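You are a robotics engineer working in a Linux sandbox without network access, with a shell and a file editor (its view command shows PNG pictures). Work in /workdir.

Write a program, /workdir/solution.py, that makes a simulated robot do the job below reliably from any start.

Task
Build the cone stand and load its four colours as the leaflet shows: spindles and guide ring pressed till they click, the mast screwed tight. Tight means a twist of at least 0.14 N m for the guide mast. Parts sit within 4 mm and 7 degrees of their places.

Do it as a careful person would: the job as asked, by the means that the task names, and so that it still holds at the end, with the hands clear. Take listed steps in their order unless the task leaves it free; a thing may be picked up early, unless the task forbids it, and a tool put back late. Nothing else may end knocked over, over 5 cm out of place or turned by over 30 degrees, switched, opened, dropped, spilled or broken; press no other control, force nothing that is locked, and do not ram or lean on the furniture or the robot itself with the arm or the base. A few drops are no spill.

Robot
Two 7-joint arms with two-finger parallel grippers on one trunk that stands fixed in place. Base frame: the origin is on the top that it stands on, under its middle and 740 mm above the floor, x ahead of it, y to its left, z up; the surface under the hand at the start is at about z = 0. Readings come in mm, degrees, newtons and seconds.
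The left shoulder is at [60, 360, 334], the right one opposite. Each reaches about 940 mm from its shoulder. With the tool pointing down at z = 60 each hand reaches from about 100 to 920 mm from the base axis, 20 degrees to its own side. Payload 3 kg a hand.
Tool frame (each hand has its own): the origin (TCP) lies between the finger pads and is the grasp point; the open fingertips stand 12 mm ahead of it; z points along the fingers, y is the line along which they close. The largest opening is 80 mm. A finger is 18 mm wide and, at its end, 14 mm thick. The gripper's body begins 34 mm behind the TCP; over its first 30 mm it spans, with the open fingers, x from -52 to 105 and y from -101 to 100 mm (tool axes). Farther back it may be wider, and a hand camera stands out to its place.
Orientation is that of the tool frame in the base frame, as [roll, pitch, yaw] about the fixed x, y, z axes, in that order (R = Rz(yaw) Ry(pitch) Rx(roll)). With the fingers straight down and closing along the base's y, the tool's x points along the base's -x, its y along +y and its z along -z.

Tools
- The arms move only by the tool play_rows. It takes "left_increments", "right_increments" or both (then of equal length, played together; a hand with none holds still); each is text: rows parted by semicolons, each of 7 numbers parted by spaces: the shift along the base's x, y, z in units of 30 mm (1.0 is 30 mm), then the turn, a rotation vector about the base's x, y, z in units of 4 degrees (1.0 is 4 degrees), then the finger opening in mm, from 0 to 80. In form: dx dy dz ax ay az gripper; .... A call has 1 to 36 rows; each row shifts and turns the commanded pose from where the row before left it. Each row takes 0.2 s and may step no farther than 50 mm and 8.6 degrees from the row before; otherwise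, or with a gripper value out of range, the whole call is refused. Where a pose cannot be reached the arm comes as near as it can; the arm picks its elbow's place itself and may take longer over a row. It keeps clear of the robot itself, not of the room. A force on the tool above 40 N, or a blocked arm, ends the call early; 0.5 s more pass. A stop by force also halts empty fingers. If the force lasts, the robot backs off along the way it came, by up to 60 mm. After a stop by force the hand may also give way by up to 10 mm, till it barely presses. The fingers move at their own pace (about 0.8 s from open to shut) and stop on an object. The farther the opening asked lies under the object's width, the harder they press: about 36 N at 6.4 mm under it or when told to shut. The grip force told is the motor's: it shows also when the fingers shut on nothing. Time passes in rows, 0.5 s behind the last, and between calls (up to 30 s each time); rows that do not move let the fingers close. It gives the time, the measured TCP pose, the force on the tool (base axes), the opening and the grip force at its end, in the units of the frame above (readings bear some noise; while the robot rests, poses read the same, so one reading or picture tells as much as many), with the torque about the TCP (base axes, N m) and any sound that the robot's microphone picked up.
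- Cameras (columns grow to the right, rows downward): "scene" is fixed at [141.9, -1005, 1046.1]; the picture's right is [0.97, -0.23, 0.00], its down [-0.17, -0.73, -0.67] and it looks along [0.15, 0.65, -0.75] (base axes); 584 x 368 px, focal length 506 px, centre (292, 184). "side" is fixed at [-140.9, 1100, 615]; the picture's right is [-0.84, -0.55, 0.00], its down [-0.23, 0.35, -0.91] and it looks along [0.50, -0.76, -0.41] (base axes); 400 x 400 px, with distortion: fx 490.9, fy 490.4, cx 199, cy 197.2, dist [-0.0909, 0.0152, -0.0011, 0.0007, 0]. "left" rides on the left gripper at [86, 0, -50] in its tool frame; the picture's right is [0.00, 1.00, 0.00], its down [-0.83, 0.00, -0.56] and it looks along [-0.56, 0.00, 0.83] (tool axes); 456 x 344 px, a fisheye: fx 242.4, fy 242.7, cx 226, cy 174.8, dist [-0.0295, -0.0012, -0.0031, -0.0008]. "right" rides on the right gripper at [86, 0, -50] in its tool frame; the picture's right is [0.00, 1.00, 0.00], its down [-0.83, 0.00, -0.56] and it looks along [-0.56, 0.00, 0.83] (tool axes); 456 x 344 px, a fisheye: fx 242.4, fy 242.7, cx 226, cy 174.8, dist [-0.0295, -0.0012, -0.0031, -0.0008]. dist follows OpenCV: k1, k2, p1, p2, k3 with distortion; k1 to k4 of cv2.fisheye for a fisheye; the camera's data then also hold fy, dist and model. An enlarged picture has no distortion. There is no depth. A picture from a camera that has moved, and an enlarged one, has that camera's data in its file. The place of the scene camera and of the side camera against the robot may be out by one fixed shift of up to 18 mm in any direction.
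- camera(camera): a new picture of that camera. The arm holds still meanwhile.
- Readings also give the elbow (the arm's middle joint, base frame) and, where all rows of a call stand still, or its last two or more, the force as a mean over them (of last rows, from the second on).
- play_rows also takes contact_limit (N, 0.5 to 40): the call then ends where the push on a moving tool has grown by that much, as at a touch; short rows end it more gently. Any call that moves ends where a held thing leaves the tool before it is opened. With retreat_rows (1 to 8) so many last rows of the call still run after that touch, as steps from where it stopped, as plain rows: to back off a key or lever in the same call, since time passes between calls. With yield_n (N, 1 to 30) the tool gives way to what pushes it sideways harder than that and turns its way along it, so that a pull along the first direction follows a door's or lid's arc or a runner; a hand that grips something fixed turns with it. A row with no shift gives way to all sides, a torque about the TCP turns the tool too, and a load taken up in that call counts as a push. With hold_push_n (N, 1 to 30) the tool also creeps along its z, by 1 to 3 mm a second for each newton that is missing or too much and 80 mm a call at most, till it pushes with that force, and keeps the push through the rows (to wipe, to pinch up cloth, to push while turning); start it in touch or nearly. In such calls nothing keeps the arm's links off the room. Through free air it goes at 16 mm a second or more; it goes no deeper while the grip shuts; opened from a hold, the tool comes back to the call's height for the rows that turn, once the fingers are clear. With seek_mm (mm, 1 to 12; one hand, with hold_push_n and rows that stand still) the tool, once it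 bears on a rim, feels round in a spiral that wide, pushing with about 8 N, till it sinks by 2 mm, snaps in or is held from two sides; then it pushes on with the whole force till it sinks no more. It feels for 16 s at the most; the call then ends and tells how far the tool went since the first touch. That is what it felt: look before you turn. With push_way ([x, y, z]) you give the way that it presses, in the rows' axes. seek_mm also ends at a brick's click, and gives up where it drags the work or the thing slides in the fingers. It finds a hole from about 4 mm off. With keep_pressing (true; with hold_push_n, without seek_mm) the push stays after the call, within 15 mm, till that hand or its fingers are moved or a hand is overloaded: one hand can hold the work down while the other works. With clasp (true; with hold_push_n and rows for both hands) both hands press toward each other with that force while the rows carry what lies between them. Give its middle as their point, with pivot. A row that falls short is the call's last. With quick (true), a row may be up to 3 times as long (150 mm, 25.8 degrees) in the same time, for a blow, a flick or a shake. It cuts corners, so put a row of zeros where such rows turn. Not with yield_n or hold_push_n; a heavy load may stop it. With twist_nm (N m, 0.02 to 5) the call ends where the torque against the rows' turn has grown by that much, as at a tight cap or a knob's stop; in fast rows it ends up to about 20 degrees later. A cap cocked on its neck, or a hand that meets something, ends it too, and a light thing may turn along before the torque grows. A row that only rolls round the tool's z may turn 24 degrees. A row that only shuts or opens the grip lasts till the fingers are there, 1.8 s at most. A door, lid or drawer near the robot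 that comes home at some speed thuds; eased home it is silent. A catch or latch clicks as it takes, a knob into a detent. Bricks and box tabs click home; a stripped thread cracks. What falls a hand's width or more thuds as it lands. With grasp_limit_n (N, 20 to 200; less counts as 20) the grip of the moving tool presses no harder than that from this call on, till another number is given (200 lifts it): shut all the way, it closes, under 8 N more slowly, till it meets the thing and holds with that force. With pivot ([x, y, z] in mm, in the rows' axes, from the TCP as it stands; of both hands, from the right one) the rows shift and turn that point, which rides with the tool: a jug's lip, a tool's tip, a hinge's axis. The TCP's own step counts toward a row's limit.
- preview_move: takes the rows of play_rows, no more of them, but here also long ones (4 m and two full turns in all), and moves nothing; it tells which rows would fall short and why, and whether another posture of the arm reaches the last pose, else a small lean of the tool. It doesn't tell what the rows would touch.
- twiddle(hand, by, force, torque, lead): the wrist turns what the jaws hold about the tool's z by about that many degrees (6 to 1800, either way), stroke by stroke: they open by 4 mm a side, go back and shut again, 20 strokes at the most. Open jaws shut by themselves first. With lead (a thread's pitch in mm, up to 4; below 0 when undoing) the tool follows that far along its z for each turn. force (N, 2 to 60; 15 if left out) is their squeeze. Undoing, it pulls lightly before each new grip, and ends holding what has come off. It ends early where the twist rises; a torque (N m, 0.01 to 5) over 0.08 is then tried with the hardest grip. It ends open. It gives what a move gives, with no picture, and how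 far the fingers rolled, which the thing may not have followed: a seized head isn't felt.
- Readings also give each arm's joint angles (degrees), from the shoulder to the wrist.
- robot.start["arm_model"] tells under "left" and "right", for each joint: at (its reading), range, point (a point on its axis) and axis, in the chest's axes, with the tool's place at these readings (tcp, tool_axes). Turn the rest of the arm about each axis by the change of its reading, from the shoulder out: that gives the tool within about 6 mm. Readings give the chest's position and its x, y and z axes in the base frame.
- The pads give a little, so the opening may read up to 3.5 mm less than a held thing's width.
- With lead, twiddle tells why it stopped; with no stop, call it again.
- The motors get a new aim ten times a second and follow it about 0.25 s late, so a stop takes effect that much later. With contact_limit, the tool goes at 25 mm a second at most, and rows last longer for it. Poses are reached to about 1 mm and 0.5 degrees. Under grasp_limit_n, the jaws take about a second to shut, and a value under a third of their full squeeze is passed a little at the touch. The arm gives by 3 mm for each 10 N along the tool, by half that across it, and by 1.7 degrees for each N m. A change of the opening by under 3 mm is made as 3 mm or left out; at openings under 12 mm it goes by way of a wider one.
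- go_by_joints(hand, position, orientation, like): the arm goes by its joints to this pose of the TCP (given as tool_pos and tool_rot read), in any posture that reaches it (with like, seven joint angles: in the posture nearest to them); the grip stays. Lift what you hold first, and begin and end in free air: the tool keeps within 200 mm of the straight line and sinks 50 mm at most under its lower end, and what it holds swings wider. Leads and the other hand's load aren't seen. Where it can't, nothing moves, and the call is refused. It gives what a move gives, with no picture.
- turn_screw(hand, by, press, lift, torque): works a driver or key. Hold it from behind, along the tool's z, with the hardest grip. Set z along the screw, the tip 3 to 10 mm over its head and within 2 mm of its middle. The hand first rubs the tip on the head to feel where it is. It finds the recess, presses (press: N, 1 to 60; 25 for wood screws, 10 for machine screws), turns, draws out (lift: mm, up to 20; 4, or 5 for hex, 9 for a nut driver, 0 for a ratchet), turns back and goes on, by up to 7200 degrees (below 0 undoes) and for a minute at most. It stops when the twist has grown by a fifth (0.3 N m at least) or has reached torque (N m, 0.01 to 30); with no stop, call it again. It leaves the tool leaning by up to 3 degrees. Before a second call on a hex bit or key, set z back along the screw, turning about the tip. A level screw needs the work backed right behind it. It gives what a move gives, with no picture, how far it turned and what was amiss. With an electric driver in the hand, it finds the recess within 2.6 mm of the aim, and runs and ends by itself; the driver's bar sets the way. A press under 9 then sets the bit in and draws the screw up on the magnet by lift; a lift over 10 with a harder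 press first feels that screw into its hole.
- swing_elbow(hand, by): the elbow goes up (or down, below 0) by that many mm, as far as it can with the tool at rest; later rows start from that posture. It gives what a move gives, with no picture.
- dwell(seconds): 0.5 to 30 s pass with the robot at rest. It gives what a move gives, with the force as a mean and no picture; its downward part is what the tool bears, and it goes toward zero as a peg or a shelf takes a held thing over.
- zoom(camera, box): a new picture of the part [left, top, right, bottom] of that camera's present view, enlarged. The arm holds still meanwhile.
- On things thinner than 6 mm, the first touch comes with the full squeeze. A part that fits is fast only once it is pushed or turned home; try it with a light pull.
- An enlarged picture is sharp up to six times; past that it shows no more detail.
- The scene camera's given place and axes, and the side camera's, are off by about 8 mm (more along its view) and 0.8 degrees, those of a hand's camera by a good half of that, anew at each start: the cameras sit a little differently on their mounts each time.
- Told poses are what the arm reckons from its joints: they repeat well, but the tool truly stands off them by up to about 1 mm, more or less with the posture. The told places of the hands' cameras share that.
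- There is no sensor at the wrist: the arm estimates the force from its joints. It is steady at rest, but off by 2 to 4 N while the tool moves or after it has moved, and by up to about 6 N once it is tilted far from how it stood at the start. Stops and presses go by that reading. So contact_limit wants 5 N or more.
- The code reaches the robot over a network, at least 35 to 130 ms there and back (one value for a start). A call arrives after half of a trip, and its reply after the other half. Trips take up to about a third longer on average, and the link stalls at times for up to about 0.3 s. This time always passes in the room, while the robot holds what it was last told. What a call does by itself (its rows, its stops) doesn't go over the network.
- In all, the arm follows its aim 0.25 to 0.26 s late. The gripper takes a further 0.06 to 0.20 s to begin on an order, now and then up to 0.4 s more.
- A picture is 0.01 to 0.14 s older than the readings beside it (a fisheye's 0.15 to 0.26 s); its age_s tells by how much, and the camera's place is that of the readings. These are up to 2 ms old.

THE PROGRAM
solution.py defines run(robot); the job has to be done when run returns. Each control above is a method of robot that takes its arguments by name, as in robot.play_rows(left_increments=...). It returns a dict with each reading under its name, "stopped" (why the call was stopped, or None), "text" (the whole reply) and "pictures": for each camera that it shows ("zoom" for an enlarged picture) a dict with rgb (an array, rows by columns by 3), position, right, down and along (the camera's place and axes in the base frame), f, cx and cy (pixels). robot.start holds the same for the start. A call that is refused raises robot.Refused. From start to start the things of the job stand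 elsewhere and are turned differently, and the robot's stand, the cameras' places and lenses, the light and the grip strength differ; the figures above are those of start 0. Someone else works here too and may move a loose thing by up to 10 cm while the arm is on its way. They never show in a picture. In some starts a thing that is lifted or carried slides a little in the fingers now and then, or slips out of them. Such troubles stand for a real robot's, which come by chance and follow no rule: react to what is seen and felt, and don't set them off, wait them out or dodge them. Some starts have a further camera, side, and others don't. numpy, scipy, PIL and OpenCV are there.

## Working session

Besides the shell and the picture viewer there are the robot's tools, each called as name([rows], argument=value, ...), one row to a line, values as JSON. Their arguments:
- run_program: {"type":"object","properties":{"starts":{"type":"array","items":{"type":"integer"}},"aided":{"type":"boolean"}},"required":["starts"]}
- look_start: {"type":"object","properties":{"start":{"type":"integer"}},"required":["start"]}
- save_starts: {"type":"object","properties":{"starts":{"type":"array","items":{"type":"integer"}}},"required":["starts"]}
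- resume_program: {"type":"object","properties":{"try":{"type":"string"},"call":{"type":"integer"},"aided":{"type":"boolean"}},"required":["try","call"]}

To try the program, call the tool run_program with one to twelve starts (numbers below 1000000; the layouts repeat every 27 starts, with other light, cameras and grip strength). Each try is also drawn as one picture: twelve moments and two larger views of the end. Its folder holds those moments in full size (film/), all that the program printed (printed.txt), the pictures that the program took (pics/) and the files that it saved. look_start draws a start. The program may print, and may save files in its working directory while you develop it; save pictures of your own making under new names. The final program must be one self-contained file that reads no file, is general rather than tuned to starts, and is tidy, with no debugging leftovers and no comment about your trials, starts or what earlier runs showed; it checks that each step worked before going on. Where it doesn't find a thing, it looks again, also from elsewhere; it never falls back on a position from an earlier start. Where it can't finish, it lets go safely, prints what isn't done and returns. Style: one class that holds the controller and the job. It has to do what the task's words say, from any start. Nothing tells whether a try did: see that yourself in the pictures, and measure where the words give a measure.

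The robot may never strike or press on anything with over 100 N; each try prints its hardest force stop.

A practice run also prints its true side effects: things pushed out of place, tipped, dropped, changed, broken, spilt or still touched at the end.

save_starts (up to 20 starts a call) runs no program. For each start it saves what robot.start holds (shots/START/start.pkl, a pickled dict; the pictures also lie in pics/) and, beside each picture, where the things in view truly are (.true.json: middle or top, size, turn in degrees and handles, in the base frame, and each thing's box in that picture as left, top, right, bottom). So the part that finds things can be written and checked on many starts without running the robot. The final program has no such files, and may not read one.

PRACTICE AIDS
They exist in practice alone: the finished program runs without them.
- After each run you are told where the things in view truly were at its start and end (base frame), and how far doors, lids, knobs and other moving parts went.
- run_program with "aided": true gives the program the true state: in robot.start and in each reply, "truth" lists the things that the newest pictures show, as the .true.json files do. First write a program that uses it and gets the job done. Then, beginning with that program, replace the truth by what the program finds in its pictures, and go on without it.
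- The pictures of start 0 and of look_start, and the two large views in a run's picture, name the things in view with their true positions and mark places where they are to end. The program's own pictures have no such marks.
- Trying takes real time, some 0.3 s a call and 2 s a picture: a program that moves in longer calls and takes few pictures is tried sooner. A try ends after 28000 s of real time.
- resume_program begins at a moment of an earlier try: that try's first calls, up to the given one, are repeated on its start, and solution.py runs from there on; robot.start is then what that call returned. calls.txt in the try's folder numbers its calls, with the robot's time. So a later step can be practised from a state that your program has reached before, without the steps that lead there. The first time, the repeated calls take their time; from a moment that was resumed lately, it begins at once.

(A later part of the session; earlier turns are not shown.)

```bash
cd /workdir; cat > dev/tab.py <<'E'
import json,pickle,glob,numpy as np
A={}
for s in range(40):
    d=pickle.load(open(f'shots/{s}/start.pkl','rb'))
    T={}
    for f in glob.glob(f'shots/{s}/pics/*.true.json'):
        for t in json.load(open(f))['things']:
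            T[(t['name'],tuple(t['centre']))]=t
    for k,t in T.items(): A.setdefault(k[0],[]).append(t['centre']+[t['yaw']])
    def g(n): return [t for k,t in T.items() if n in k[0]]
    def p(t): return '(%d,%d)'%tuple(t['centre'][:2])
    def q(n): return ' '.join(p(t)+'%d'%t['yaw'] for t in g(n))
    print(s,'B',q('base'),'L',q('leaflet'),'M',q('mast'),'R',q('ring'),'n',len(T),list(d['pictures']),d['left_tool_pos'],d['right_tool_pos'],d['chest position'])
for k,v in A.items():
    v=np.array(v);print(k,v.min(0),v.max(0))
E
python3 dev/tab.py
cat > solution.py <<'E'
import numpy as np, cv2
def run(robot):
    for t in robot.start.get('truth',[]): print(t)
    r=robot.camera(camera='scene')
    print(r['text'])
    r=robot.zoom(camera='right',box=[0,90,228,261])
    print(r['text']); print({k:v for k,v in r['pictures']['zoom'].items() if k!='rgb'}, r['pictures']['zoom']['rgb'].shape)
    r=robot.play_rows(right_increments='0 0 1 0 0 0 80;0 0 1 0 0 0 80;-1.5 0 0 0 0 0 80;-1.5 0 0 0 0 0 80;-1.5 0 0 0 0 0 80;-1.5 0 0 0 0 0 80')
    print(r['text']); print(list(r['pictures']))
    r=robot.camera(camera='right')
    for b in ([90,100,360,320],[90,200,230,310],[220,200,360,310],[90,120,230,230],[220,120,360,230]):
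        r=robot.zoom(camera='right',box=b)
    print(dir(robot))
E
```

```text
0 B (363,11)-85 L (636,-91)-96 M (457,178)-98 R (270,-436)-107 n 16 ['scene', 'right', 'left', 'side'] [566.6, 361.2, 248.2] [542.5, -61.2, 248.6] [0.2, 0.0, 334.1]
1 B (326,19)-71 L (592,-13)-99 M (422,188)-91 R (273,-391)-92 n 16 ['scene', 'right', 'left', 'side'] [502.0, 459.2, 266.2] [622.0, -112.1, 293.8] [0.1, -0.1, 334.1]
2 B (361,-3)-77 L (631,-27)-85 M (439,202)-87 R (446,-416)-115 n 16 ['scene', 'right', 'left', 'side'] [552.3, 416.4, 288.3] [594.0, -171.6, 251.5] [0.1, 0.1, 333.9]
3 B (359,-6)-86 L (638,-43)-98 M (427,211)-82 R (369,-410)-91 n 16 ['scene', 'right', 'left', 'side'] [525.3, 333.8, 294.5] [578.1, -59.1, 324.4] [-0.0, -0.0, 334.1]
4 B (368,7)-110 L (647,53)-87 M (415,180)-99 R (278,-417)-113 n 16 ['scene', 'right', 'left', 'side'] [523.3, 342.7, 338.3] [624.4, -114.6, 270.2] [-0.2, -0.3, 334.0]
5 B (310,38)-93 L (574,-56)-94 M (493,211)-91 R (328,-436)-56 n 16 ['scene', 'right', 'left', 'side'] [428.0, 395.5, 348.9] [556.4, -62.8, 321.4] [0.1, 0.1, 333.9]
6 B (362,31)-96 L (590,-50)-90 M (421,191)-94 R (228,-408)-88 n 16 ['scene', 'right', 'left', 'side'] [437.8, 349.2, 329.9] [485.2, -7.1, 343.7] [-0.1, 0.1, 333.9]
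7 B (292,-2)-108 L (658,99)-89 M (435,214)-79 R (224,-435)-123 n 16 ['scene', 'right', 'left', 'side'] [497.2, 385.3, 321.8] [539.0, -152.1, 299.3] [0.1, -0.0, 333.9]
8 B (364,2)-79 L (653,75)-86 M (484,192)-90 R (245,-302)-92 n 16 ['scene', 'right', 'left', 'side'] [532.9, 348.7, 287.5] [554.4, -130.9, 268.4] [0.0, -0.1, 334.0]
9 B (358,-19)-93 L (654,-13)-87 M (480,169)-103 R (202,-391)-92 n 16 ['scene', 'right', 'left', 'side'] [454.5, 315.0, 321.9] [522.3, -94.5, 308.4] [-0.0, -0.0, 334.0]
10 B (317,1)-86 L  M (487,208)-83 R (270,-433)-84 n 16 ['scene', 'right', 'left', 'side'] [494.3, 455.3, 272.8] [618.5, -136.7, 345.2] [-0.1, -0.1, 334.1]
11 B (332,11)-101 L  M (470,209)-80 R (393,-434)-58 n 16 ['scene', 'right', 'left', 'side'] [503.7, 444.5, 268.1] [597.6, -142.0, 340.4] [-0.1, 0.0, 334.0]
12 B (306,11)-98 L (629,-97)-89 M (406,188)-92 R (276,-433)-72 n 16 ['scene', 'right', 'left', 'side'] [427.1, 429.7, 348.9] [557.0, -59.5, 333.4] [-0.0, 0.0, 334.0]
13 B (374,14)-84 L (674,14)-87 M (464,198)-93 R (366,-418)-60 n 16 ['scene', 'right', 'left', 'side'] [530.6, 369.7, 263.5] [566.4, -153.5, 287.6] [0.1, -0.0, 334.0]
14 B (335,12)-103 L (632,87)-82 M (405,193)-92 R (468,-398)-83 n 16 ['scene', 'right', 'left', 'side'] [478.8, 340.0, 314.7] [535.3, -131.2, 250.2] [0.1, 0.1, 334.2]
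15 B (321,0)-102 L (642,54)-86 M (481,177)-96 R (383,-383)-114 n 16 ['scene', 'right', 'left', 'side'] [553.7, 411.3, 281.7] [478.1, -83.6, 255.2] [0.0, 0.1, 334.0]
16 B (336,37)-90 L (615,-80)-82 M (440,212)-83 R (291,-452)-119 n 16 ['scene', 'right', 'left', 'side'] [496.8, 452.2, 300.7] [585.1, -62.2, 289.1] [0.1, -0.1, 334.1]
17 B (321,-20)-89 L (679,39)-94 M (492,209)-92 R (413,-435)-85 n 16 ['scene', 'right', 'left', 'side'] [461.5, 329.5, 340.2] [466.9, -130.7, 254.5] [0.2, 0.0, 334.0]
18 B (345,55)-77 L (631,64)-100 M (372,223)-91 R (330,-394)-65 n 16 ['scene', 'right', 'left', 'side'] [394.7, 413.6, 256.8] [484.8, 18.4, 283.9] [0.1, -0.0, 334.0]
19 B (310,14)-108 L (608,-88)-96 M (448,193)-87 R (393,-446)-72 n 16 ['scene', 'right', 'left', 'side'] [468.5, 360.2, 282.1] [585.1, -103.5, 316.6] [0.2, -0.0, 334.0]
20 B (310,-8)-78 L (567,78)-91 M (389,199)-93 R (450,-410)-66 n 16 ['scene', 'right', 'left', 'side'] [424.8, 327.7, 344.4] [485.2, -13.5, 240.8] [0.0, -0.1, 334.1]
21 B (330,6)-117 L (660,13)-92 M (463,207)-85 R (347,-441)-127 n 16 ['scene', 'right', 'left', 'side'] [511.0, 426.9, 268.6] [545.8, -124.4, 310.6] [-0.0, 0.1, 334.1]
22 B (292,-1)-99 L (580,-78)-79 M (391,188)-89 R (356,-446)-102 n 16 ['scene', 'right', 'left', 'side'] [493.7, 455.6, 320.6] [588.9, -47.9, 339.7] [-0.1, -0.1, 333.9]
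23 B (316,19)-93 L (571,-95)-94 M (454,212)-93 R (226,-397)-95 n 16 ['scene', 'right', 'left', 'side'] [504.1, 404.4, 348.2] [574.7, -72.6, 261.5] [0.2, 0.1, 334.1]
24 B (302,32)-94 L (663,69)-90 M (404,207)-84 R (270,-371)-88 n 16 ['scene', 'right', 'left', 'side'] [455.6, 493.3, 298.6] [553.1, -83.6, 303.1] [-0.2, -0.0, 334.0]
25 B (373,37)-92 L (644,-54)-77 M (424,217)-87 R (325,-418)-86 n 16 ['scene', 'right', 'left', 'side'] [507.9, 439.6, 262.7] [619.9, -33.9, 302.3] [0.1, 0.0, 333.9]
26 B (325,11)-99 L (664,-98)-97 M (496,196)-92 R (407,-446)-96 n 16 ['scene', 'right', 'left', 'side'] [506.0, 344.6, 277.5] [470.2, -119.0, 246.4] [-0.0, 0.0, 334.0]
27 B (363,11)-85 L (636,-90)-96 M (457,178)-98 R (271,-436)-107 n 16 ['scene', 'right', 'left', 'side'] [459.6, 353.7, 299.7] [594.5, -133.3, 295.2] [-0.1, -0.1, 333.9]
28 B (326,19)-71 L (592,-13)-99 M (422,188)-91 R (273,-391)-92 n 16 ['scene', 'right', 'left', 'side'] [517.2, 436.7, 313.0] [572.9, -95.6, 297.2] [-0.1, 0.1, 334.0]
29 B (361,-3)-77 L (631,-27)-85 M (439,202)-87 R (446,-416)-115 n 16 ['scene', 'right', 'left', 'side'] [567.1, 373.2, 317.0] [569.6, -99.3, 293.2] [-0.0, -0.1, 334.1]
30 B (359,-6)-86 L (638,-43)-98 M (427,211)-82 R (369,-410)-91 n 16 ['scene', 'right', 'left', 'side'] [547.3, 411.7, 246.8] [483.0, -43.7, 279.5] [0.0, 0.0, 334.1]
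31 B (368,7)-110 L (647,53)-87 M (415,180)-99 R (278,-417)-113 n 16 ['scene', 'right', 'left', 'side'] [504.7, 443.6, 244.3] [516.6, -45.2, 319.5] [-0.2, -0.0, 334.0]
32 B (310,38)-93 L (574,-56)-94 M (493,211)-91 R (327,-436)-56 n 16 ['scene', 'right', 'left', 'side'] [500.3, 448.2, 256.8] [483.0, -43.9, 278.4] [-0.1, 0.0, 334.1]
33 B (362,31)-96 L (590,-51)-90 M (421,191)-94 R (227,-408)-88 n 16 ['scene', 'right', 'left', 'side'] [481.3, 469.0, 276.8] [536.4, -57.3, 305.4] [0.1, 0.0, 334.1]
34 B (292,-2)-108 L  M (435,214)-79 R (224,-435)-123 n 16 ['scene', 'right', 'left', 'side'] [546.9, 390.9, 274.7] [559.6, -59.5, 318.6] [0.1, 0.1, 334.0]
35 B (364,2)-79 L (653,75)-86 M (484,192)-90 R (245,-302)-92 n 16 ['scene', 'right', 'left', 'side'] [449.8, 333.5, 329.1] [556.3, -58.9, 312.9] [0.0, 0.1, 334.1]
36 B (358,-19)-93 L (654,-13)-87 M (480,169)-103 R (202,-391)-92 n 16 ['scene', 'right', 'left', 'side'] [510.1, 359.2, 291.4] [548.5, -113.7, 287.0] [0.0, 0.0, 334.1]
37 B (317,1)-86 L (618,-112)-75 M (487,208)-83 R (270,-433)-84 n 16 ['scene', 'right', 'left', 'side'] [488.6, 460.9, 296.3] [549.2, -107.3, 330.2] [-0.1, 0.0, 334.1]
38 B (332,11)-101 L  M (470,209)-80 R (393,-434)-58 n 16 ['scene', 'right', 'left', 'side'] [561.1, 391.6, 345.5] [482.1, -53.1, 278.7] [0.0, 0.1, 333.9]
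39 B (306,11)-98 L (629,-97)-89 M (406,188)-92 R (276,-433)-72 n 16 ['scene', 'right', 'left', 'side'] [512.5, 434.6, 270.4] [515.6, -49.5, 317.6] [0.1, -0.2, 334.1]
cone stand base [ 292.  -20.    8. -117.] [374.  55.   8. -71.]
felt pad [ 159.  214.    5. -123.] [526. 462.   5. -54.]
red embroidery cone [ 363. -193.   50. -124.] [ 493. -114.   50.  -64.]
yellow embroidery cone [ 152. -291.   50. -129.] [ 320. -139.   50.  -56.]
green embroidery cone [ 285. -285.   50. -127.] [ 519. -215.   50.  -54.]
blue embroidery cone [ 156. -209.   50. -117.] [335. -61.  50. -52.]
cone spindle [ 172.  173.   52. -103.] [446. 225.  52. -79.]
guide mast [ 372.  169.   95. -103.] [496. 223.  95. -79.]
guide ring [ 202. -452.   13. -127.] [ 468. -302.   13.  -56.]
cone stand leaflet [ 567. -112.  133. -100.] [679.  99. 133. -75.]
yarn cake [ 740. -165.  550.  -93.] [740. 379. 550. -86.]
```

run_program(starts=[0], aided=true)

```text
start 0: the program ran to its end; ended at 2 s after 9 calls; force stops 0; side effects: none; picture: runs/003_start0/film.png
truly, at the start (base frame, mm): cone stand base middle [363.0, 11.0, 8.0], turned -85.0 degrees; felt pad middle [164.0, 253.0, 5.0], turned -68.0 degrees; red embroidery cone middle [445.0, -143.0, 50.0], turned -72.0 degrees; felt pad middle [298.0, 392.0, 5.0], turned -55.0 degrees; yellow embroidery cone middle [241.0, -270.0, 50.0], turned -78.0 degrees; felt pad middle [371.0, 291.0, 5.0], turned -83.0 degrees; green embroidery cone middle [464.0, -266.0, 50.0], turned -76.0 degrees; felt pad middle [487.0, 374.0, 5.0], turned -116.0 degrees; blue embroidery cone middle [329.0, -158.0, 50.0], turned -102.0 degrees; cone spindle middle [259.0, 206.0, 52.0], turned -98.0 degrees; cone spindle middle [309.0, 199.0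, 52.0], turned -98.0 degrees; cone spindle middle [358.0, 192.0, 52.0], turned -98.0 degrees; cone spindle middle [408.0, 185.0, 52.0], turned -98.0 degrees; guide mast middle [457.0, 178.0, 95.0], turned -98.0 degrees; guide ring middle [270.0, -436.0, 13.0], turned -107.0 degrees; cone stand leaflet middle [636.0, -91.0, 133.0], turned -96.0 degrees
truly, at the end (base frame, mm): cone stand base middle [363.0, 11.0, 8.0], turned -85.0 degrees; felt pad middle [164.0, 253.0, 5.0], turned -68.0 degrees; red embroidery cone middle [445.0, -143.0, 50.0], turned -72.0 degrees; felt pad middle [298.0, 392.0, 5.0], turned -55.0 degrees; yellow embroidery cone middle [241.0, -270.0, 50.0], turned -78.0 degrees; felt pad middle [371.0, 291.0, 5.0], turned -83.0 degrees; green embroidery cone middle [464.0, -266.0, 50.0], turned -76.0 degrees; felt pad middle [487.0, 374.0, 5.0], turned -116.0 degrees; blue embroidery cone middle [329.0, -158.0, 50.0], turned -102.0 degrees; cone spindle middle [259.0, 206.0, 52.0], turned -98.0 degrees; cone spindle middle [309.0, 199.0, 52.0], turned -98.0 degrees; cone spindle middle [358.0, 192.0, 52.0], turned -98.0 degrees; cone spindle middle [408.0, 185.0, 52.0], turned -98.0 degrees; guide mast middle [457.0, 178.0, 95.0], turned -98.0 degrees; guide ring middle [270.0, -436.0, 13.0], turned -107.0 degrees; ribbon reel middle [744.0, 380.0, 11.0], turned -80.0 degrees
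.0]}
{'name': 'cone spindle', 'centre': [259.0, 206.0, 52.0], 'size': [17.0, 17.0, 84.0], 'yaw': -98.0, 'tilt': 0, 'foot_top_z': [10.0, 94.0]}
{'name': 'cone spindle', 'centre': [309.0, 199.0, 52.0], 'size': [17.0, 17.0, 84.0], 'yaw': -98.0, 'tilt': 0, 'foot_top_z': [10.0, 94.0]}
{'name': 'cone spindle', 'centre': [358.0, 192.0, 52.0], 'size': [17.0, 17.0, 84.0], 'yaw': -98.0, 'tilt': 0, 'foot_top_z': [10.0, 94.0]}
{'name': 'cone spindle', 'centre': [408.0, 185.0, 52.0], 'size': [17.0, 17.0, 84.0], 'yaw': -98.0, 'tilt': 0, 'foot_top_z': [10.0, 94.0]}
{'name': 'guide mast', 'centre': [457.0, 178.0, 95.0], 'size': [24.0, 24.0, 172.0], 'yaw': -98.0, 'tilt': 0, 'foot_top_z': [9.0, 181.0]}
{'name': 'guide ring', 'centre': [270.0, -436.0, 13.0], 'size': [142.0, 142.0, 26.0], 'yaw': -107.0, 'tilt': 0, 'foot_top_z': [0.0, 26.0]}
{'name': 'cone stand leaflet', 'centre': [636.0, -91.0, 133.0], 'size': [420.0, 193.0, 265.0], 'yaw': -96.0, 'tilt': 0, 'foot_top_z': [0.0, 265.0]}
taken
1.18 times; it has an f, cx and cy of its own
{'position': array([456.9, -61.1, 298.5]), 'right': array([6.e-04, 1.e+00, 3.e-04]), 'down': array([ 8.265e-01, -7.000e-04,  5.630e-01]), 'along': array([ 5.630e-01, -1.000e-04, -8.265e-01]), 'f': 286.8, 'cx': 453.3, 'cy': 226.1, 'age_s': 0.209} (456, 456, 3)
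t: 1.9
left_tool_pos: [566.6, 361.2, 248.2]
left_tool_rot: [180.0, 0.0, -179.9]
left_contact_force: [0.3, -0.1, -0.3]
left_wrist_torque: [0.01, 0.02, 0.01]
left_width: 80.0
left_grasp_force: 0.2
left_joint angles: [-0.3, -0.7, 0.1, 132.8, 0.1, 48.0, -0.1]
left_elbow: [138.0, 360.0, 650.8]
right_tool_pos: [362.3, -61.8, 308.6]
right_tool_rot: [-180.0, 0.3, 179.9]
right_contact_force: [0.8, 1.4, -2.3]
right_wrist_torque: [-0.17, 0.18, 0.25]
right_width: 80.0
right_grasp_force: 0.0
right_joint angles: [63.6, -20.9, -18.2, 143.3, -7.9, 56.6, 50.9]
right_elbow: [66.1, -406.8, 656.9]
right joints allow a turn about the tool's z of: [70.0, -300.0]
chest position: [0.2, 0.0, 334.1]
chest axes: [[1.0, 0.0, 0.0], [0.0, 1.0, 0.0], [0.0, 0.0, 1.0]]
[]
['Refused', '__class__', '__delattr__', '__dict__', '__dir__', '__doc__', '__eq__', '__firstlineno__', '__format__', '__ge__', '__getattr__', '__getattribute__', '__getstate__', '__gt__', '__hash__', '__init__', '__init_subclass__', '__le__', '__lt__', '__module__', '__ne__', '__new__', '__reduce__', '__reduce_ex__', '__repr__', '__setattr__', '__sizeof__', '__static_attributes__', '__str__', '__subclasshook__', '__weakref__', '_answer', '_n', 'start']
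```

```bash
cd /workdir; ls -R runs/003_start0 | head -60; cat runs/003_start0/calls.txt; python3 -c "
import cv2,glob,numpy as np
fs=sorted(glob.glob('runs/003_start0/pics/*.png')); print(fs)
ims=[cv2.imread(f) for f in fs[-6:]]
print([i.shape for i in ims])
ims=[cv2.copyMakeBorder(cv2.rotate(i,cv2.ROTATE_180),0,456-i.shape[0],0,456-i.shape[1],0) for i in ims]
cv2.imwrite('dev/a.png',np.vstack([np.hstack(ims[:3]),np.hstack(ims[3:])]))
"
```

```text
runs/003_start0:
calls.txt
film
film.png
pics
printed.txt
solution.py

runs/003_start0/film:
00_0s.png
01_0s.png
02_0s.png
03_0s.png
04_0s.png
05_0s.png
06_0s.png
07_0s.png
08_0s.png
09_2s.png
10_2s.png
11_2s.png

runs/003_start0/pics:
000_left.json
000_left.png
000_right.json
000_right.png
000_scene.json
000_scene.png
000_side.json
000_side.png
001_scene.json
001_scene.png
002_zoom.json
002_zoom.png
004_right.json
004_right.png
005_zoom.json
005_zoom.png
006_zoom.json
006_zoom.png
007_zoom.json
007_zoom.png
008_zoom.json
008_zoom.png
009_zoom.json
009_zoom.png
1 0.1 s camera
2 0.2 s zoom
3 1.9 s play_rows
4 2.0 s camera
5 2.1 s zoom
6 2.2 s zoom
7 2.3 s zoom
8 2.3 s zoom
9 2.4 s zoom
['runs/003_start0/pics/000_left.png', 'runs/003_start0/pics/000_right.png', 'runs/003_start0/pics/000_scene.png', 'runs/003_start0/pics/000_side.png', 'runs/003_start0/pics/001_scene.png', 'runs/003_start0/pics/002_zoom.png', 'runs/003_start0/pics/004_right.png', 'runs/003_start0/pics/005_zoom.png', 'runs/003_start0/pics/006_zoom.png', 'runs/003_start0/pics/007_zoom.png', 'runs/003_start0/pics/008_zoom.png', 'runs/003_start0/pics/009_zoom.png']
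[(344, 456, 3), (456, 456, 3), (456, 456, 3), (456, 456, 3), (456, 456, 3), (456, 456, 3)]
```

View /workdir/dev/a.png

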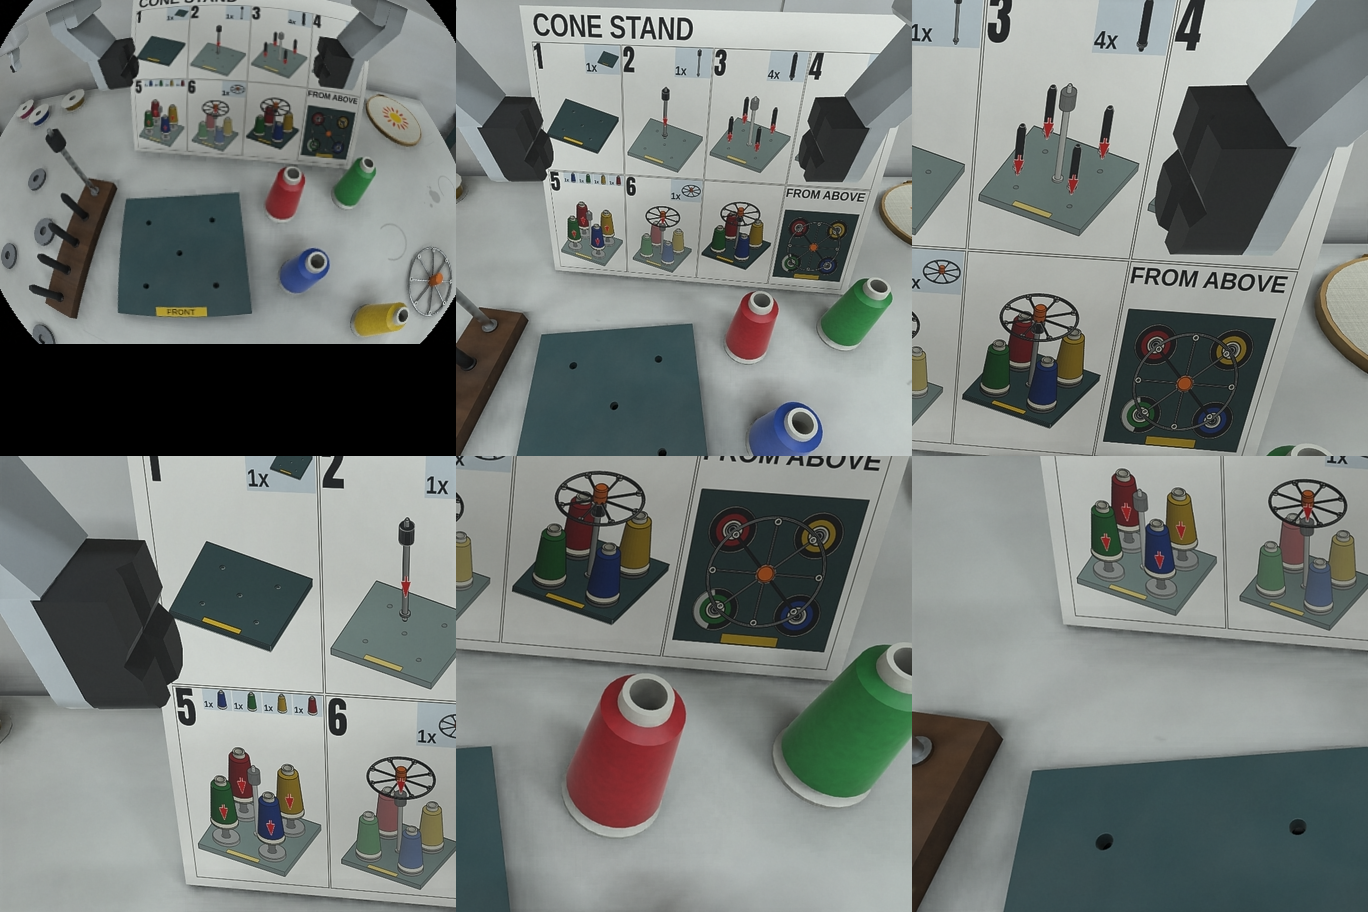

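View /workdir/runs/003_start0/film.png

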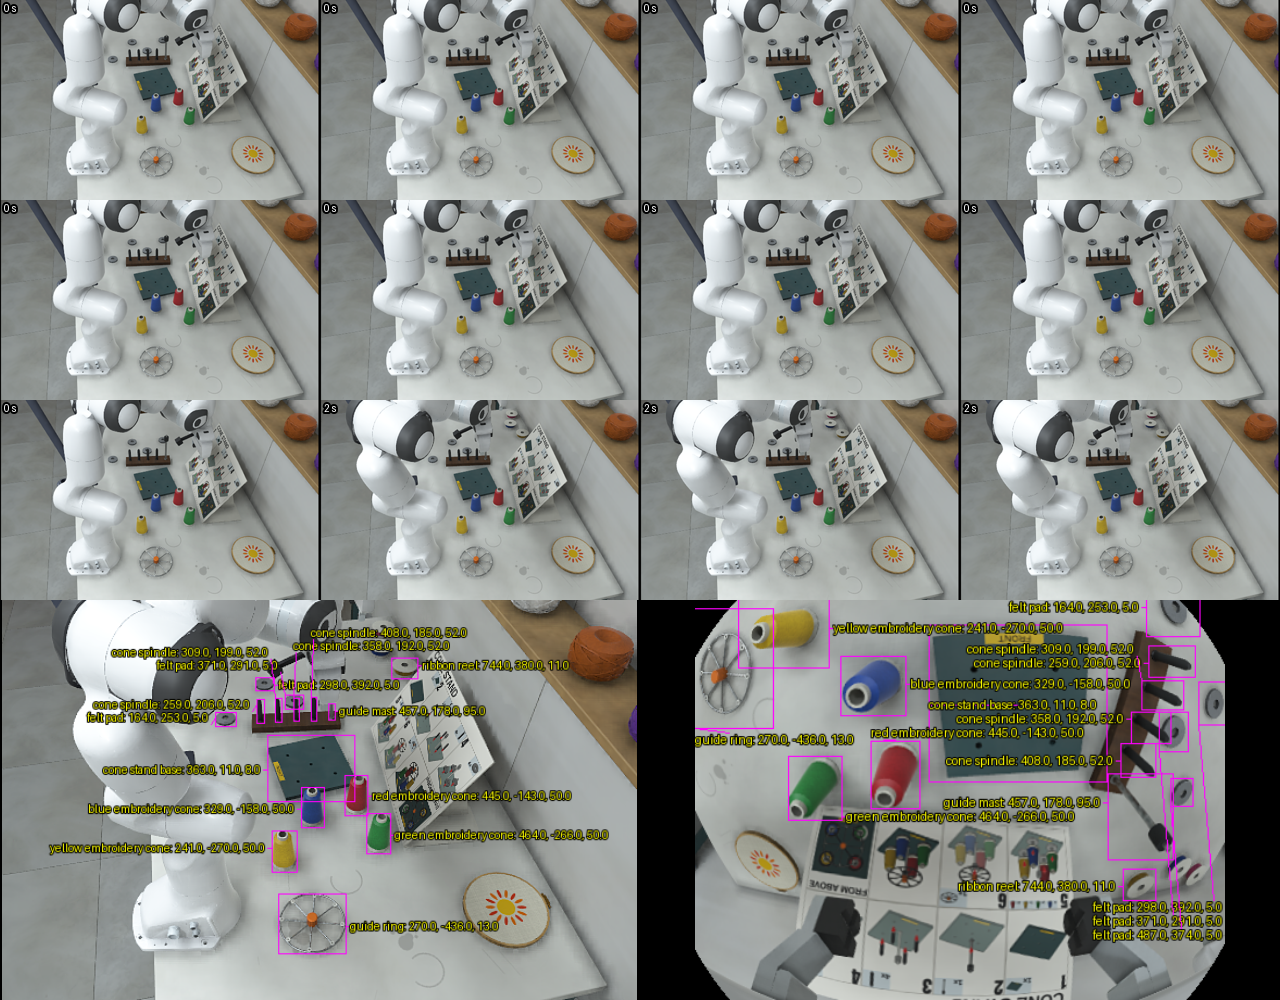

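```bash
cd /workdir; cat > dev/lib0.py <<'E'
import numpy as np, cv2, pickle
from scipy.spatial.transform import Rotation as Rot
def pose_R(az, tilt=0.0):
    """tool x toward azimuth az, fingers down; tilt>0 swings the fingers toward +x (camera side goes up)"""
    R=Rot.from_euler('z',az,degrees=True).as_matrix()@np.diag([1.,-1,-1])
    return R@Rot.from_euler('y',tilt,degrees=True).as_matrix()
class B:
    def __init__(s,robot):
        s.r=robot; s.last=dict(robot.start); s.w={'left':80,'right':80}; s.log=[]
        s.truth=robot.start.get('truth')
    def upd(s,r):
        s.last.update({k:v for k,v in r.items() if k!='pictures'}); return r
    def pos(s,h): return np.array(s.last[h+'_tool_pos'],float)
    def R(s,h): return Rot.from_euler('xyz',s.last[h+'_tool_rot'],degrees=True).as_matrix()
    def move(s,h,p=None,R=None,w=None,v=40.,turn=None,**kw):
        p0,R0=s.pos(h),s.R(h)
        p=p0 if p is None else np.array(p,float); R=R0 if R is None else R
        if w is not None: s.w[h]=w
        d=p-p0; rv=Rot.from_matrix(R@R0.T).as_rotvec(degrees=True)
        n=int(max(1,np.ceil(np.linalg.norm(d)/v),np.ceil(np.linalg.norm(rv)/8)))
        row=' '.join('%.5f'%x for x in list(d/n/30)+list(rv/n/4)+[s.w[h]])
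        r=s.upd(s.r.play_rows(**{h+'_increments':';'.join([row]*n)},**kw))
        print('mv',h,p.round(1),'->',s.pos(h),s.last[h+'_tool_rot'],'F',s.last[h+'_contact_force'],'w',s.last[h+'_width'],'J',s.last[h+'_joint angles'],r['stopped'])
        return r
    def zoom_at(s,cam,P,half):
        pic=s.r.camera(camera=cam)['pictures'][cam]
        u=proj(pic,np.array([P],float))[0]
        H,W=pic['rgb'].shape[:2]
        return s.r.zoom(camera=cam,box=[int(max(0,u[0]-half)),int(max(0,u[1]-half)),int(min(W,u[0]+half)),int(min(H,u[1]+half))])
def proj(pic,P):
    q=(P-pic['position'])@np.array([pic['right'],pic['down'],pic['along']]).T
    if pic.get('model')=='fisheye':
        r=np.hypot(q[:,0],q[:,1]); th=np.arctan2(r,q[:,2]); k=pic['dist']
        td=th*(1+k[0]*th**2+k[1]*th**4+k[2]*th**6+k[3]*th**8)
        return np.c_[pic['cx']+pic['f']*td*q[:,0]/r,pic['cy']+pic['fy']*td*q[:,1]/r]
    return np.c_[pic['cx']+pic['f']*q[:,0]/q[:,2],pic['cy']+pic['f']*q[:,1]/q[:,2]]
E
cat > dev/mont.py <<'E'
import sys,cv2,glob,numpy as np,os
# usage: mont.py out cols size files...
out,cols,size=sys.argv[1],int(sys.argv[2]),int(sys.argv[3]); ims=[]
for f in sys.argv[4:]:
    i=cv2.imread(f); k=size/max(i.shape[:2]); i=cv2.resize(i,None,fx=k,fy=k,interpolation=cv2.INTER_AREA if k<1 else cv2.INTER_CUBIC)
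    if os.environ.get('ROT'): i=cv2.rotate(i,cv2.ROTATE_180)
    if os.environ.get('GAM'): i=(255*(i/255.)**float(os.environ['GAM'])).astype(np.uint8)
    i=i.copy(); cv2.putText(i,os.path.basename(f)[:-4],(3,14),0,0.5,(0,0,255),1); ims.append(i)
H=max(i.shape[0] for i in ims); W=max(i.shape[1] for i in ims)
ims=[cv2.copyMakeBorder(i,0,H-i.shape[0],0,W-i.shape[1],0) for i in ims]
while len(ims)%cols: ims.append(ims[0]*0)
cv2.imwrite(out,np.vstack([np.hstack(ims[r:r+cols]) for r in range(0,len(ims),cols)]))
E
cat dev/lib0.py > solution.py; cat >> solution.py <<'E'
def run(robot):
    b=B(robot)
    b.move('right',[500,-100,330])
    b.move('right',[400,-330,330])
    b.move('right',[290,-436,100],pose_R(180))
    b.zoom_at('right',[270,-436,13],120)
    b.zoom_at('right',[270,-436,20],40)
    b.move('right',[420,-200,200],pose_R(180,-25))
    b.zoom_at('right',[600,-240,70],75)
    b.zoom_at('right',[610,-140,70],75)
    b.move('left',[440,380,250])
    b.move('left',[430,330,130],pose_R(90,-30))
    b.zoom_at('left',[457,178,160],38)
    b.zoom_at('left',[457,178,30],38)
    b.zoom_at('left',[408,185,55],50)
    b.zoom_at('left',[371,291,5],50)
    b.move('left',[430,330,250],pose_R(90,0))
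    b.move('left',[400,150,300],pose_R(90,-50))
    b.move('right',[420,-150,280],pose_R(180,0))
    b.zoom_at('left',[420,-150,350],130)
    b.move('right',[420,-150,280],pose_R(270,0))
    b.zoom_at('left',[420,-150,350],130)
E
```

```text
(no output)
```

run_program(starts=[0])

```text
start 0: the program ran to its end; ended at 22 s after 30 calls; force stops 0; side effects: none; picture: runs/004_start0/film.png
truly, at the start (base frame, mm): cone stand base middle [363.0, 11.0, 8.0], turned -85.0 degrees; felt pad middle [164.0, 253.0, 5.0], turned -68.0 degrees; red embroidery cone middle [445.0, -143.0, 50.0], turned -72.0 degrees; felt pad middle [298.0, 392.0, 5.0], turned -55.0 degrees; yellow embroidery cone middle [241.0, -270.0, 50.0], turned -78.0 degrees; felt pad middle [371.0, 291.0, 5.0], turned -83.0 degrees; green embroidery cone middle [464.0, -266.0, 50.0], turned -76.0 degrees; felt pad middle [487.0, 374.0, 5.0], turned -116.0 degrees; blue embroidery cone middle [329.0, -158.0, 50.0], turned -102.0 degrees; cone spindle middle [259.0, 206.0, 52.0], turned -98.0 degrees; cone spindle middle [309.0, 199.0, 52.0], turned -98.0 degrees; cone spindle middle [358.0, 192.0, 52.0], turned -98.0 degrees; cone spindle middle [408.0, 185.0, 52.0], turned -98.0 degrees; guide mast middle [457.0, 178.0, 95.0], turned -98.0 degrees; guide ring middle [270.0, -436.0, 13.0], turned -107.0 degrees; cone stand leaflet middle [636.0, -91.0, 133.0], turned -96.0 degrees
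truly, at the end (base frame, mm): cone stand base middle [363.0, 11.0, 8.0], turned -85.0 degrees; felt pad middle [164.0, 253.0, 5.0], turned -68.0 degrees; red embroidery cone middle [445.0, -143.0, 50.0], turned -72.0 degrees; felt pad middle [298.0, 392.0, 5.0], turned -55.0 degrees; yellow embroidery cone middle [241.0, -270.0, 50.0], turned -78.0 degrees; felt pad middle [371.0, 291.0, 5.0], turned -83.0 degrees; green embroidery cone middle [464.0, -266.0, 50.0], turned -76.0 degrees; felt pad middle [487.0, 374.0, 5.0], turned -116.0 degrees; blue embroidery cone middle [329.0, -158.0, 50.0], turned -102.0 degrees; cone spindle middle [259.0, 206.0, 52.0], turned -98.0 degrees; cone spindle middle [309.0, 199.0, 52.0], turned -98.0 degrees; cone spindle middle [358.0, 192.0, 52.0], turned -98.0 degrees; cone spindle middle [408.0, 185.0, 52.0], turned -98.0 degrees; guide mast middle [457.0, 178.0, 95.0], turned -98.0 degrees; guide ring middle [270.0, -436.0, 13.0], turned -107.0 degrees; cone stand leaflet middle [636.0, -91.0, 133.0], turned -96.0 degrees
mv right [ 500. -100.  330.] -> [ 500.1 -100.2  330.1] [-180.0, 0.1, -180.0] F [-0.7, 2.9, -1.5] w 80.0 J [58.3, -6.8, -27.0, 125.9, -3.5, 60.1, 33.3] None
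mv right [ 400. -330.  330.] -> [ 399.3 -329.3  330. ] [179.9, 0.1, -180.0] F [0.4, 3.4, -2.2] w 80.0 J [40.5, -44.3, -32.0, 153.2, -23.4, 68.0, 25.5] None
mv right [ 290. -436.  100.] -> [ 325.9 -401.6  173.6] [179.9, 0.0, -180.0] F [-0.8, 1.9, -0.8] w 80.0 J [37.1, -56.4, -63.0, 173.8, -59.5, 59.3, 30.6] None
mv right [ 420. -200.  200.] -> [ 326.3 -400.2  173.5] [-180.0, 0.0, -180.0] F [0.0, 1.7, -1.1] w 80.0 J [37.5, -56.1, -62.9, 173.7, -59.4, 59.2, 30.9] None
mv left [440. 380. 250.] -> [439.8 379.4 249.7] [-179.9, 0.2, -179.9] F [2.6, -1.1, 1.0] w 80.0 J [-1.6, -22.7, -1.4, 155.6, -0.6, 46.9, -2.4] None
mv left [430. 330. 130.] -> [431.1 330.5 130.1] [-179.9, 29.8, 89.9] F [1.8, 0.2, 1.3] w 80.0 J [37.6, -2.7, -41.0, 156.6, 48.9, 38.4, -135.9] None
mv left [430. 330. 250.] -> [429.5 330.9 249.7] [179.9, -0.3, 90.2] F [1.3, -0.7, -2.1] w 80.0 J [18.5, -25.2, -14.6, 157.0, -8.7, 47.8, -78.6] None
mv left [400. 150. 300.] -> [399.7 149.3 300.4] [179.9, 50.0, 90.0] F [3.8, -0.7, -2.4] w 80.0 J [52.6, -33.9, -34.0, 160.6, 48.0, 38.9, -105.6] None
mv right [ 420. -150.  280.] -> [ 420.5 -150.6  280.4] [-180.0, 0.0, -180.0] F [-2.0, 0.4, -1.1] w 80.0 J [84.7, -30.9, -52.8, 145.6, -28.9, 57.8, 52.6] None
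mv right [ 420. -150.  280.] -> [ 420.2 -148.4  279.8] [-180.0, 0.2, -90.1] F [-2.9, 1.8, -4.1] w 80.0 J [99.9, -45.3, -64.8, 143.8, -44.1, 67.0, -25.5] None
```

```bash
cd /workdir; ROT=1 GAM=0.7 python3 dev/mont.py dev/a.png 4 456 runs/004_start0/pics/*zoom.png
```

```text
(no output)
```

View /workdir/dev/a.png

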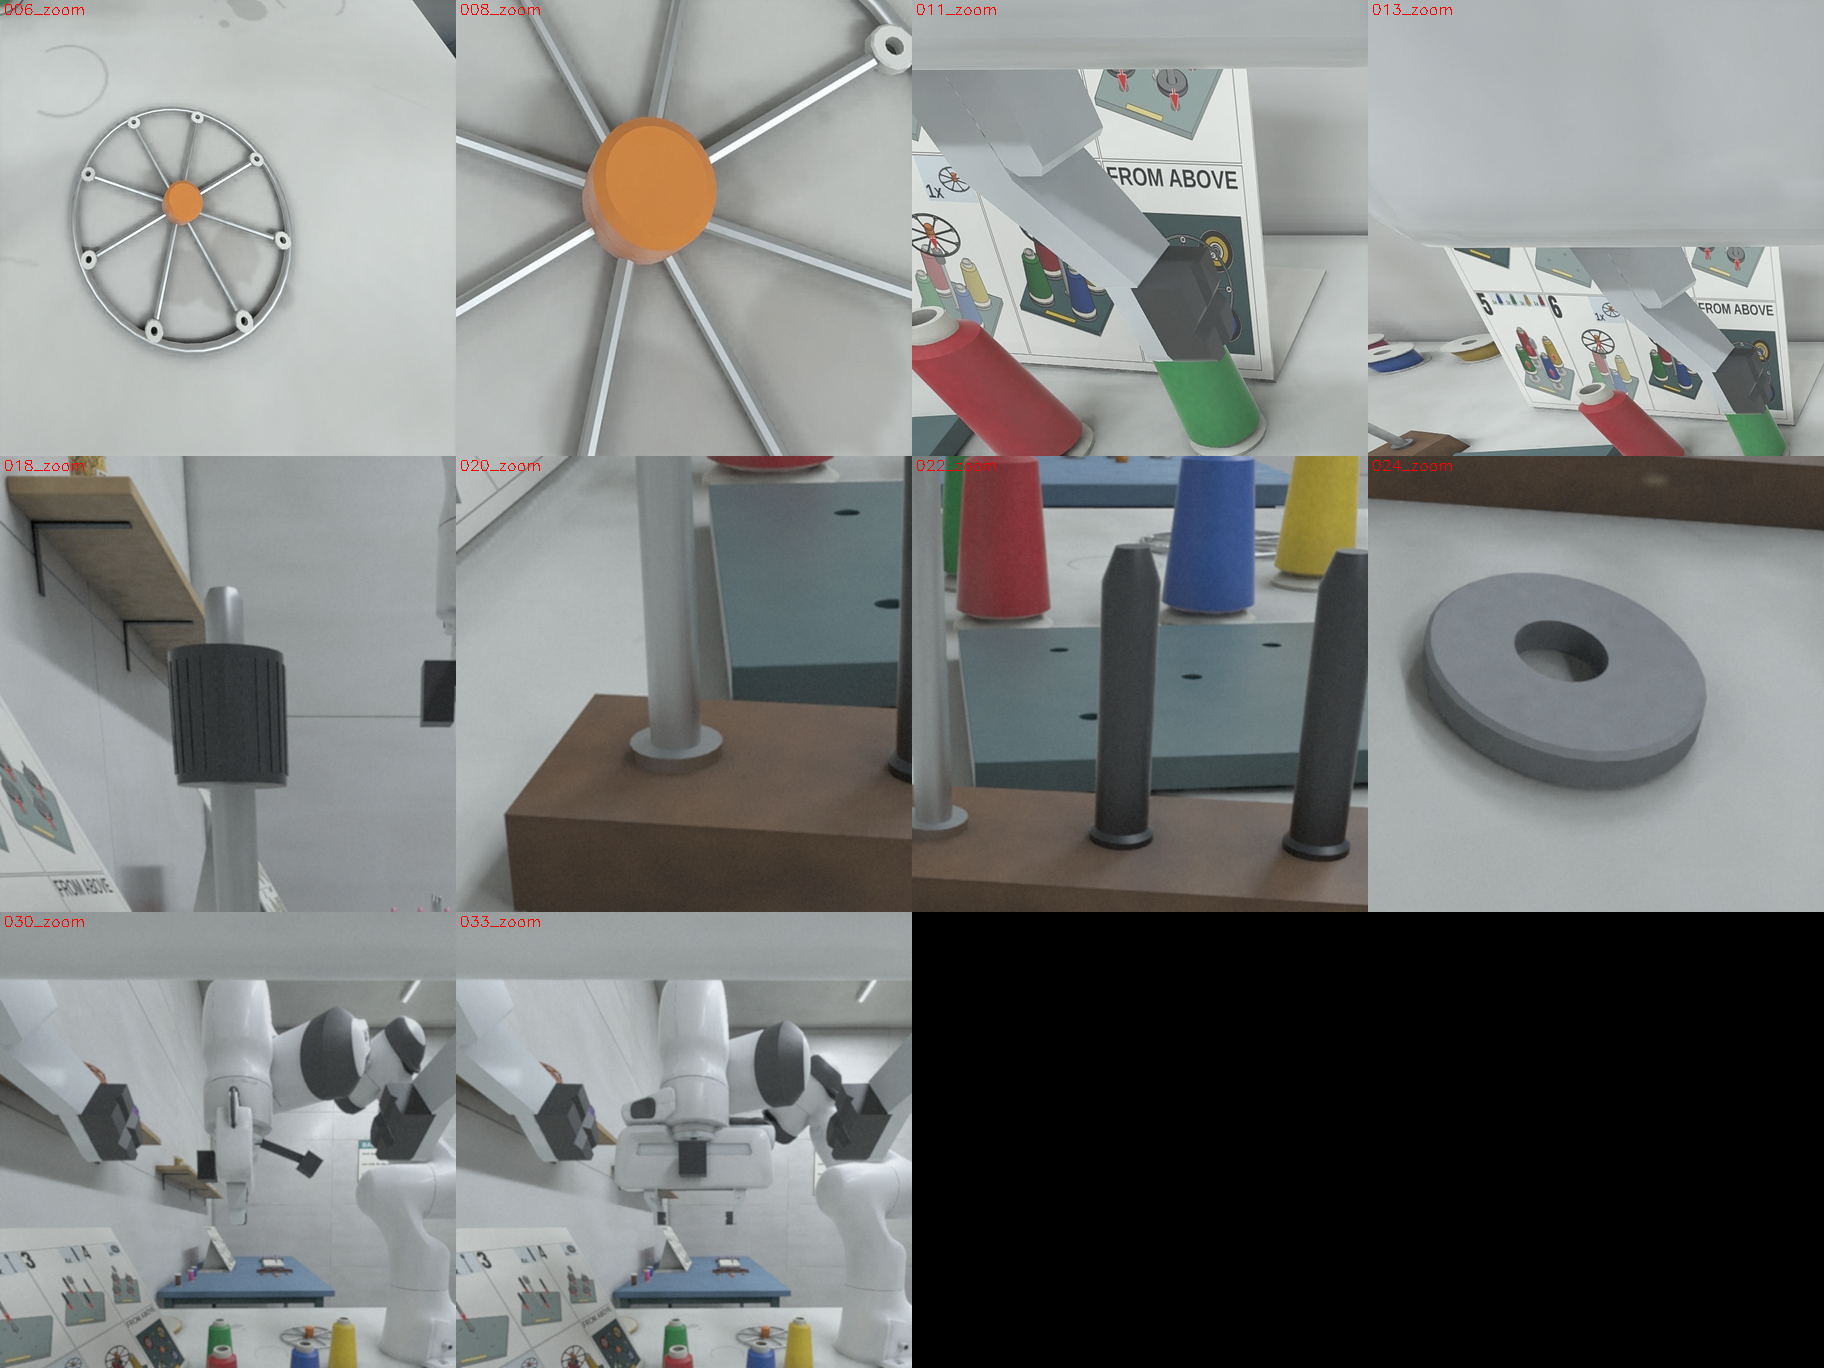

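```bash
cd /workdir; cat > dev/geo.py <<'E'
import json,numpy as np,cv2
def load(f):
    d=json.load(open(f+'.json')); d={k:(np.array(v) if isinstance(v,list) else v) for k,v in d.items()}; d['rgb']=cv2.imread(f+'.png')[:,:,::-1]; return d
def proj(pic,P):
    q=(P-pic['position'])@np.array([pic['right'],pic['down'],pic['along']]).T
    if pic.get('model')=='fisheye':
        r=np.hypot(q[:,0],q[:,1]); th=np.arctan2(r,q[:,2]); k=pic['dist']
        td=th*(1+k[0]*th**2+k[1]*th**4+k[2]*th**6+k[3]*th**8)
        return np.c_[pic['cx']+pic['f']*td*q[:,0]/r,pic['cy']+pic['fy']*td*q[:,1]/r]
    return np.c_[pic['cx']+pic['f']*q[:,0]/q[:,2],pic['cy']+pic['f']*q[:,1]/q[:,2]]
def rect(pic,o,ex,ey,xr,yr,s,grid=10):
    xs=np.arange(xr[0],xr[1],1/s); ys=np.arange(yr[1],yr[0],-1/s)
    X,Y=np.meshgrid(xs,ys); P=np.array(o)+X[...,None]*np.array(ex)+Y[...,None]*np.array(ey)
    u=proj(pic,P.reshape(-1,3)).reshape(*X.shape,2).astype(np.float32)
    im=cv2.remap(np.ascontiguousarray(pic['rgb'][:,:,::-1]),u[...,0],u[...,1],cv2.INTER_CUBIC)
    im=(255*(im/255.)**0.7).astype(np.uint8)
    if grid:
        ov=im.copy()
        for x in range(int(np.ceil(xr[0]/grid))*grid,int(xr[1]),grid):
            c=int((x-xr[0])*s); cv2.line(ov,(c,0),(c,im.shape[0]),(0,0,255),1); cv2.putText(im,str(x),(c+1,10),0,.33,(0,255,255))
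        for y in range(int(np.ceil(yr[0]/grid))*grid,int(yr[1]),grid):
            c=int((yr[1]-y)*s); cv2.line(ov,(0,c),(im.shape[1],c),(0,0,255),1); cv2.putText(im,str(y),(0,c-1),0,.33,(0,255,255))
        im=cv2.addWeighted(im,.72,ov,.28,0)
    return im
def hcat(ims):
    H=max(i.shape[0] for i in ims); return np.hstack([cv2.copyMakeBorder(i,0,H-i.shape[0],0,4,0) for i in ims])
E
python3 - <<'E'
import sys; sys.path.insert(0,'/workdir/dev')
from geo import *
d='/workdir/runs/004_start0/pics/'
a=rect(load(d+'030_zoom'),[420.5,-150.6,280.4],[-1,0,0],[0,0,1],(-130,130),(-30,260),2.4,20)
b=rect(load(d+'033_zoom'),[420.2,-148.4,279.8],[-1,0,0],[0,0,1],(-130,130),(-30,260),2.4,20)
cv2.imwrite('/workdir/dev/a.png',hcat([a,b]))
a=rect(load(d+'018_zoom'),[457,178,0],[-1,0,0],[0,0,1],(-25,25),(120,190),8)
b=rect(load(d+'020_zoom'),[457,178,0],[-1,0,0],[0,0,1],(-25,25),(0,70),8)
c=rect(load(d+'022_zoom'),[408,185,0],[-1,0,0],[0,0,1],(-20,20),(10,100),7)
cv2.imwrite('/workdir/dev/b.png',hcat([a,b,c]))
E
```

```text
(no output)
```

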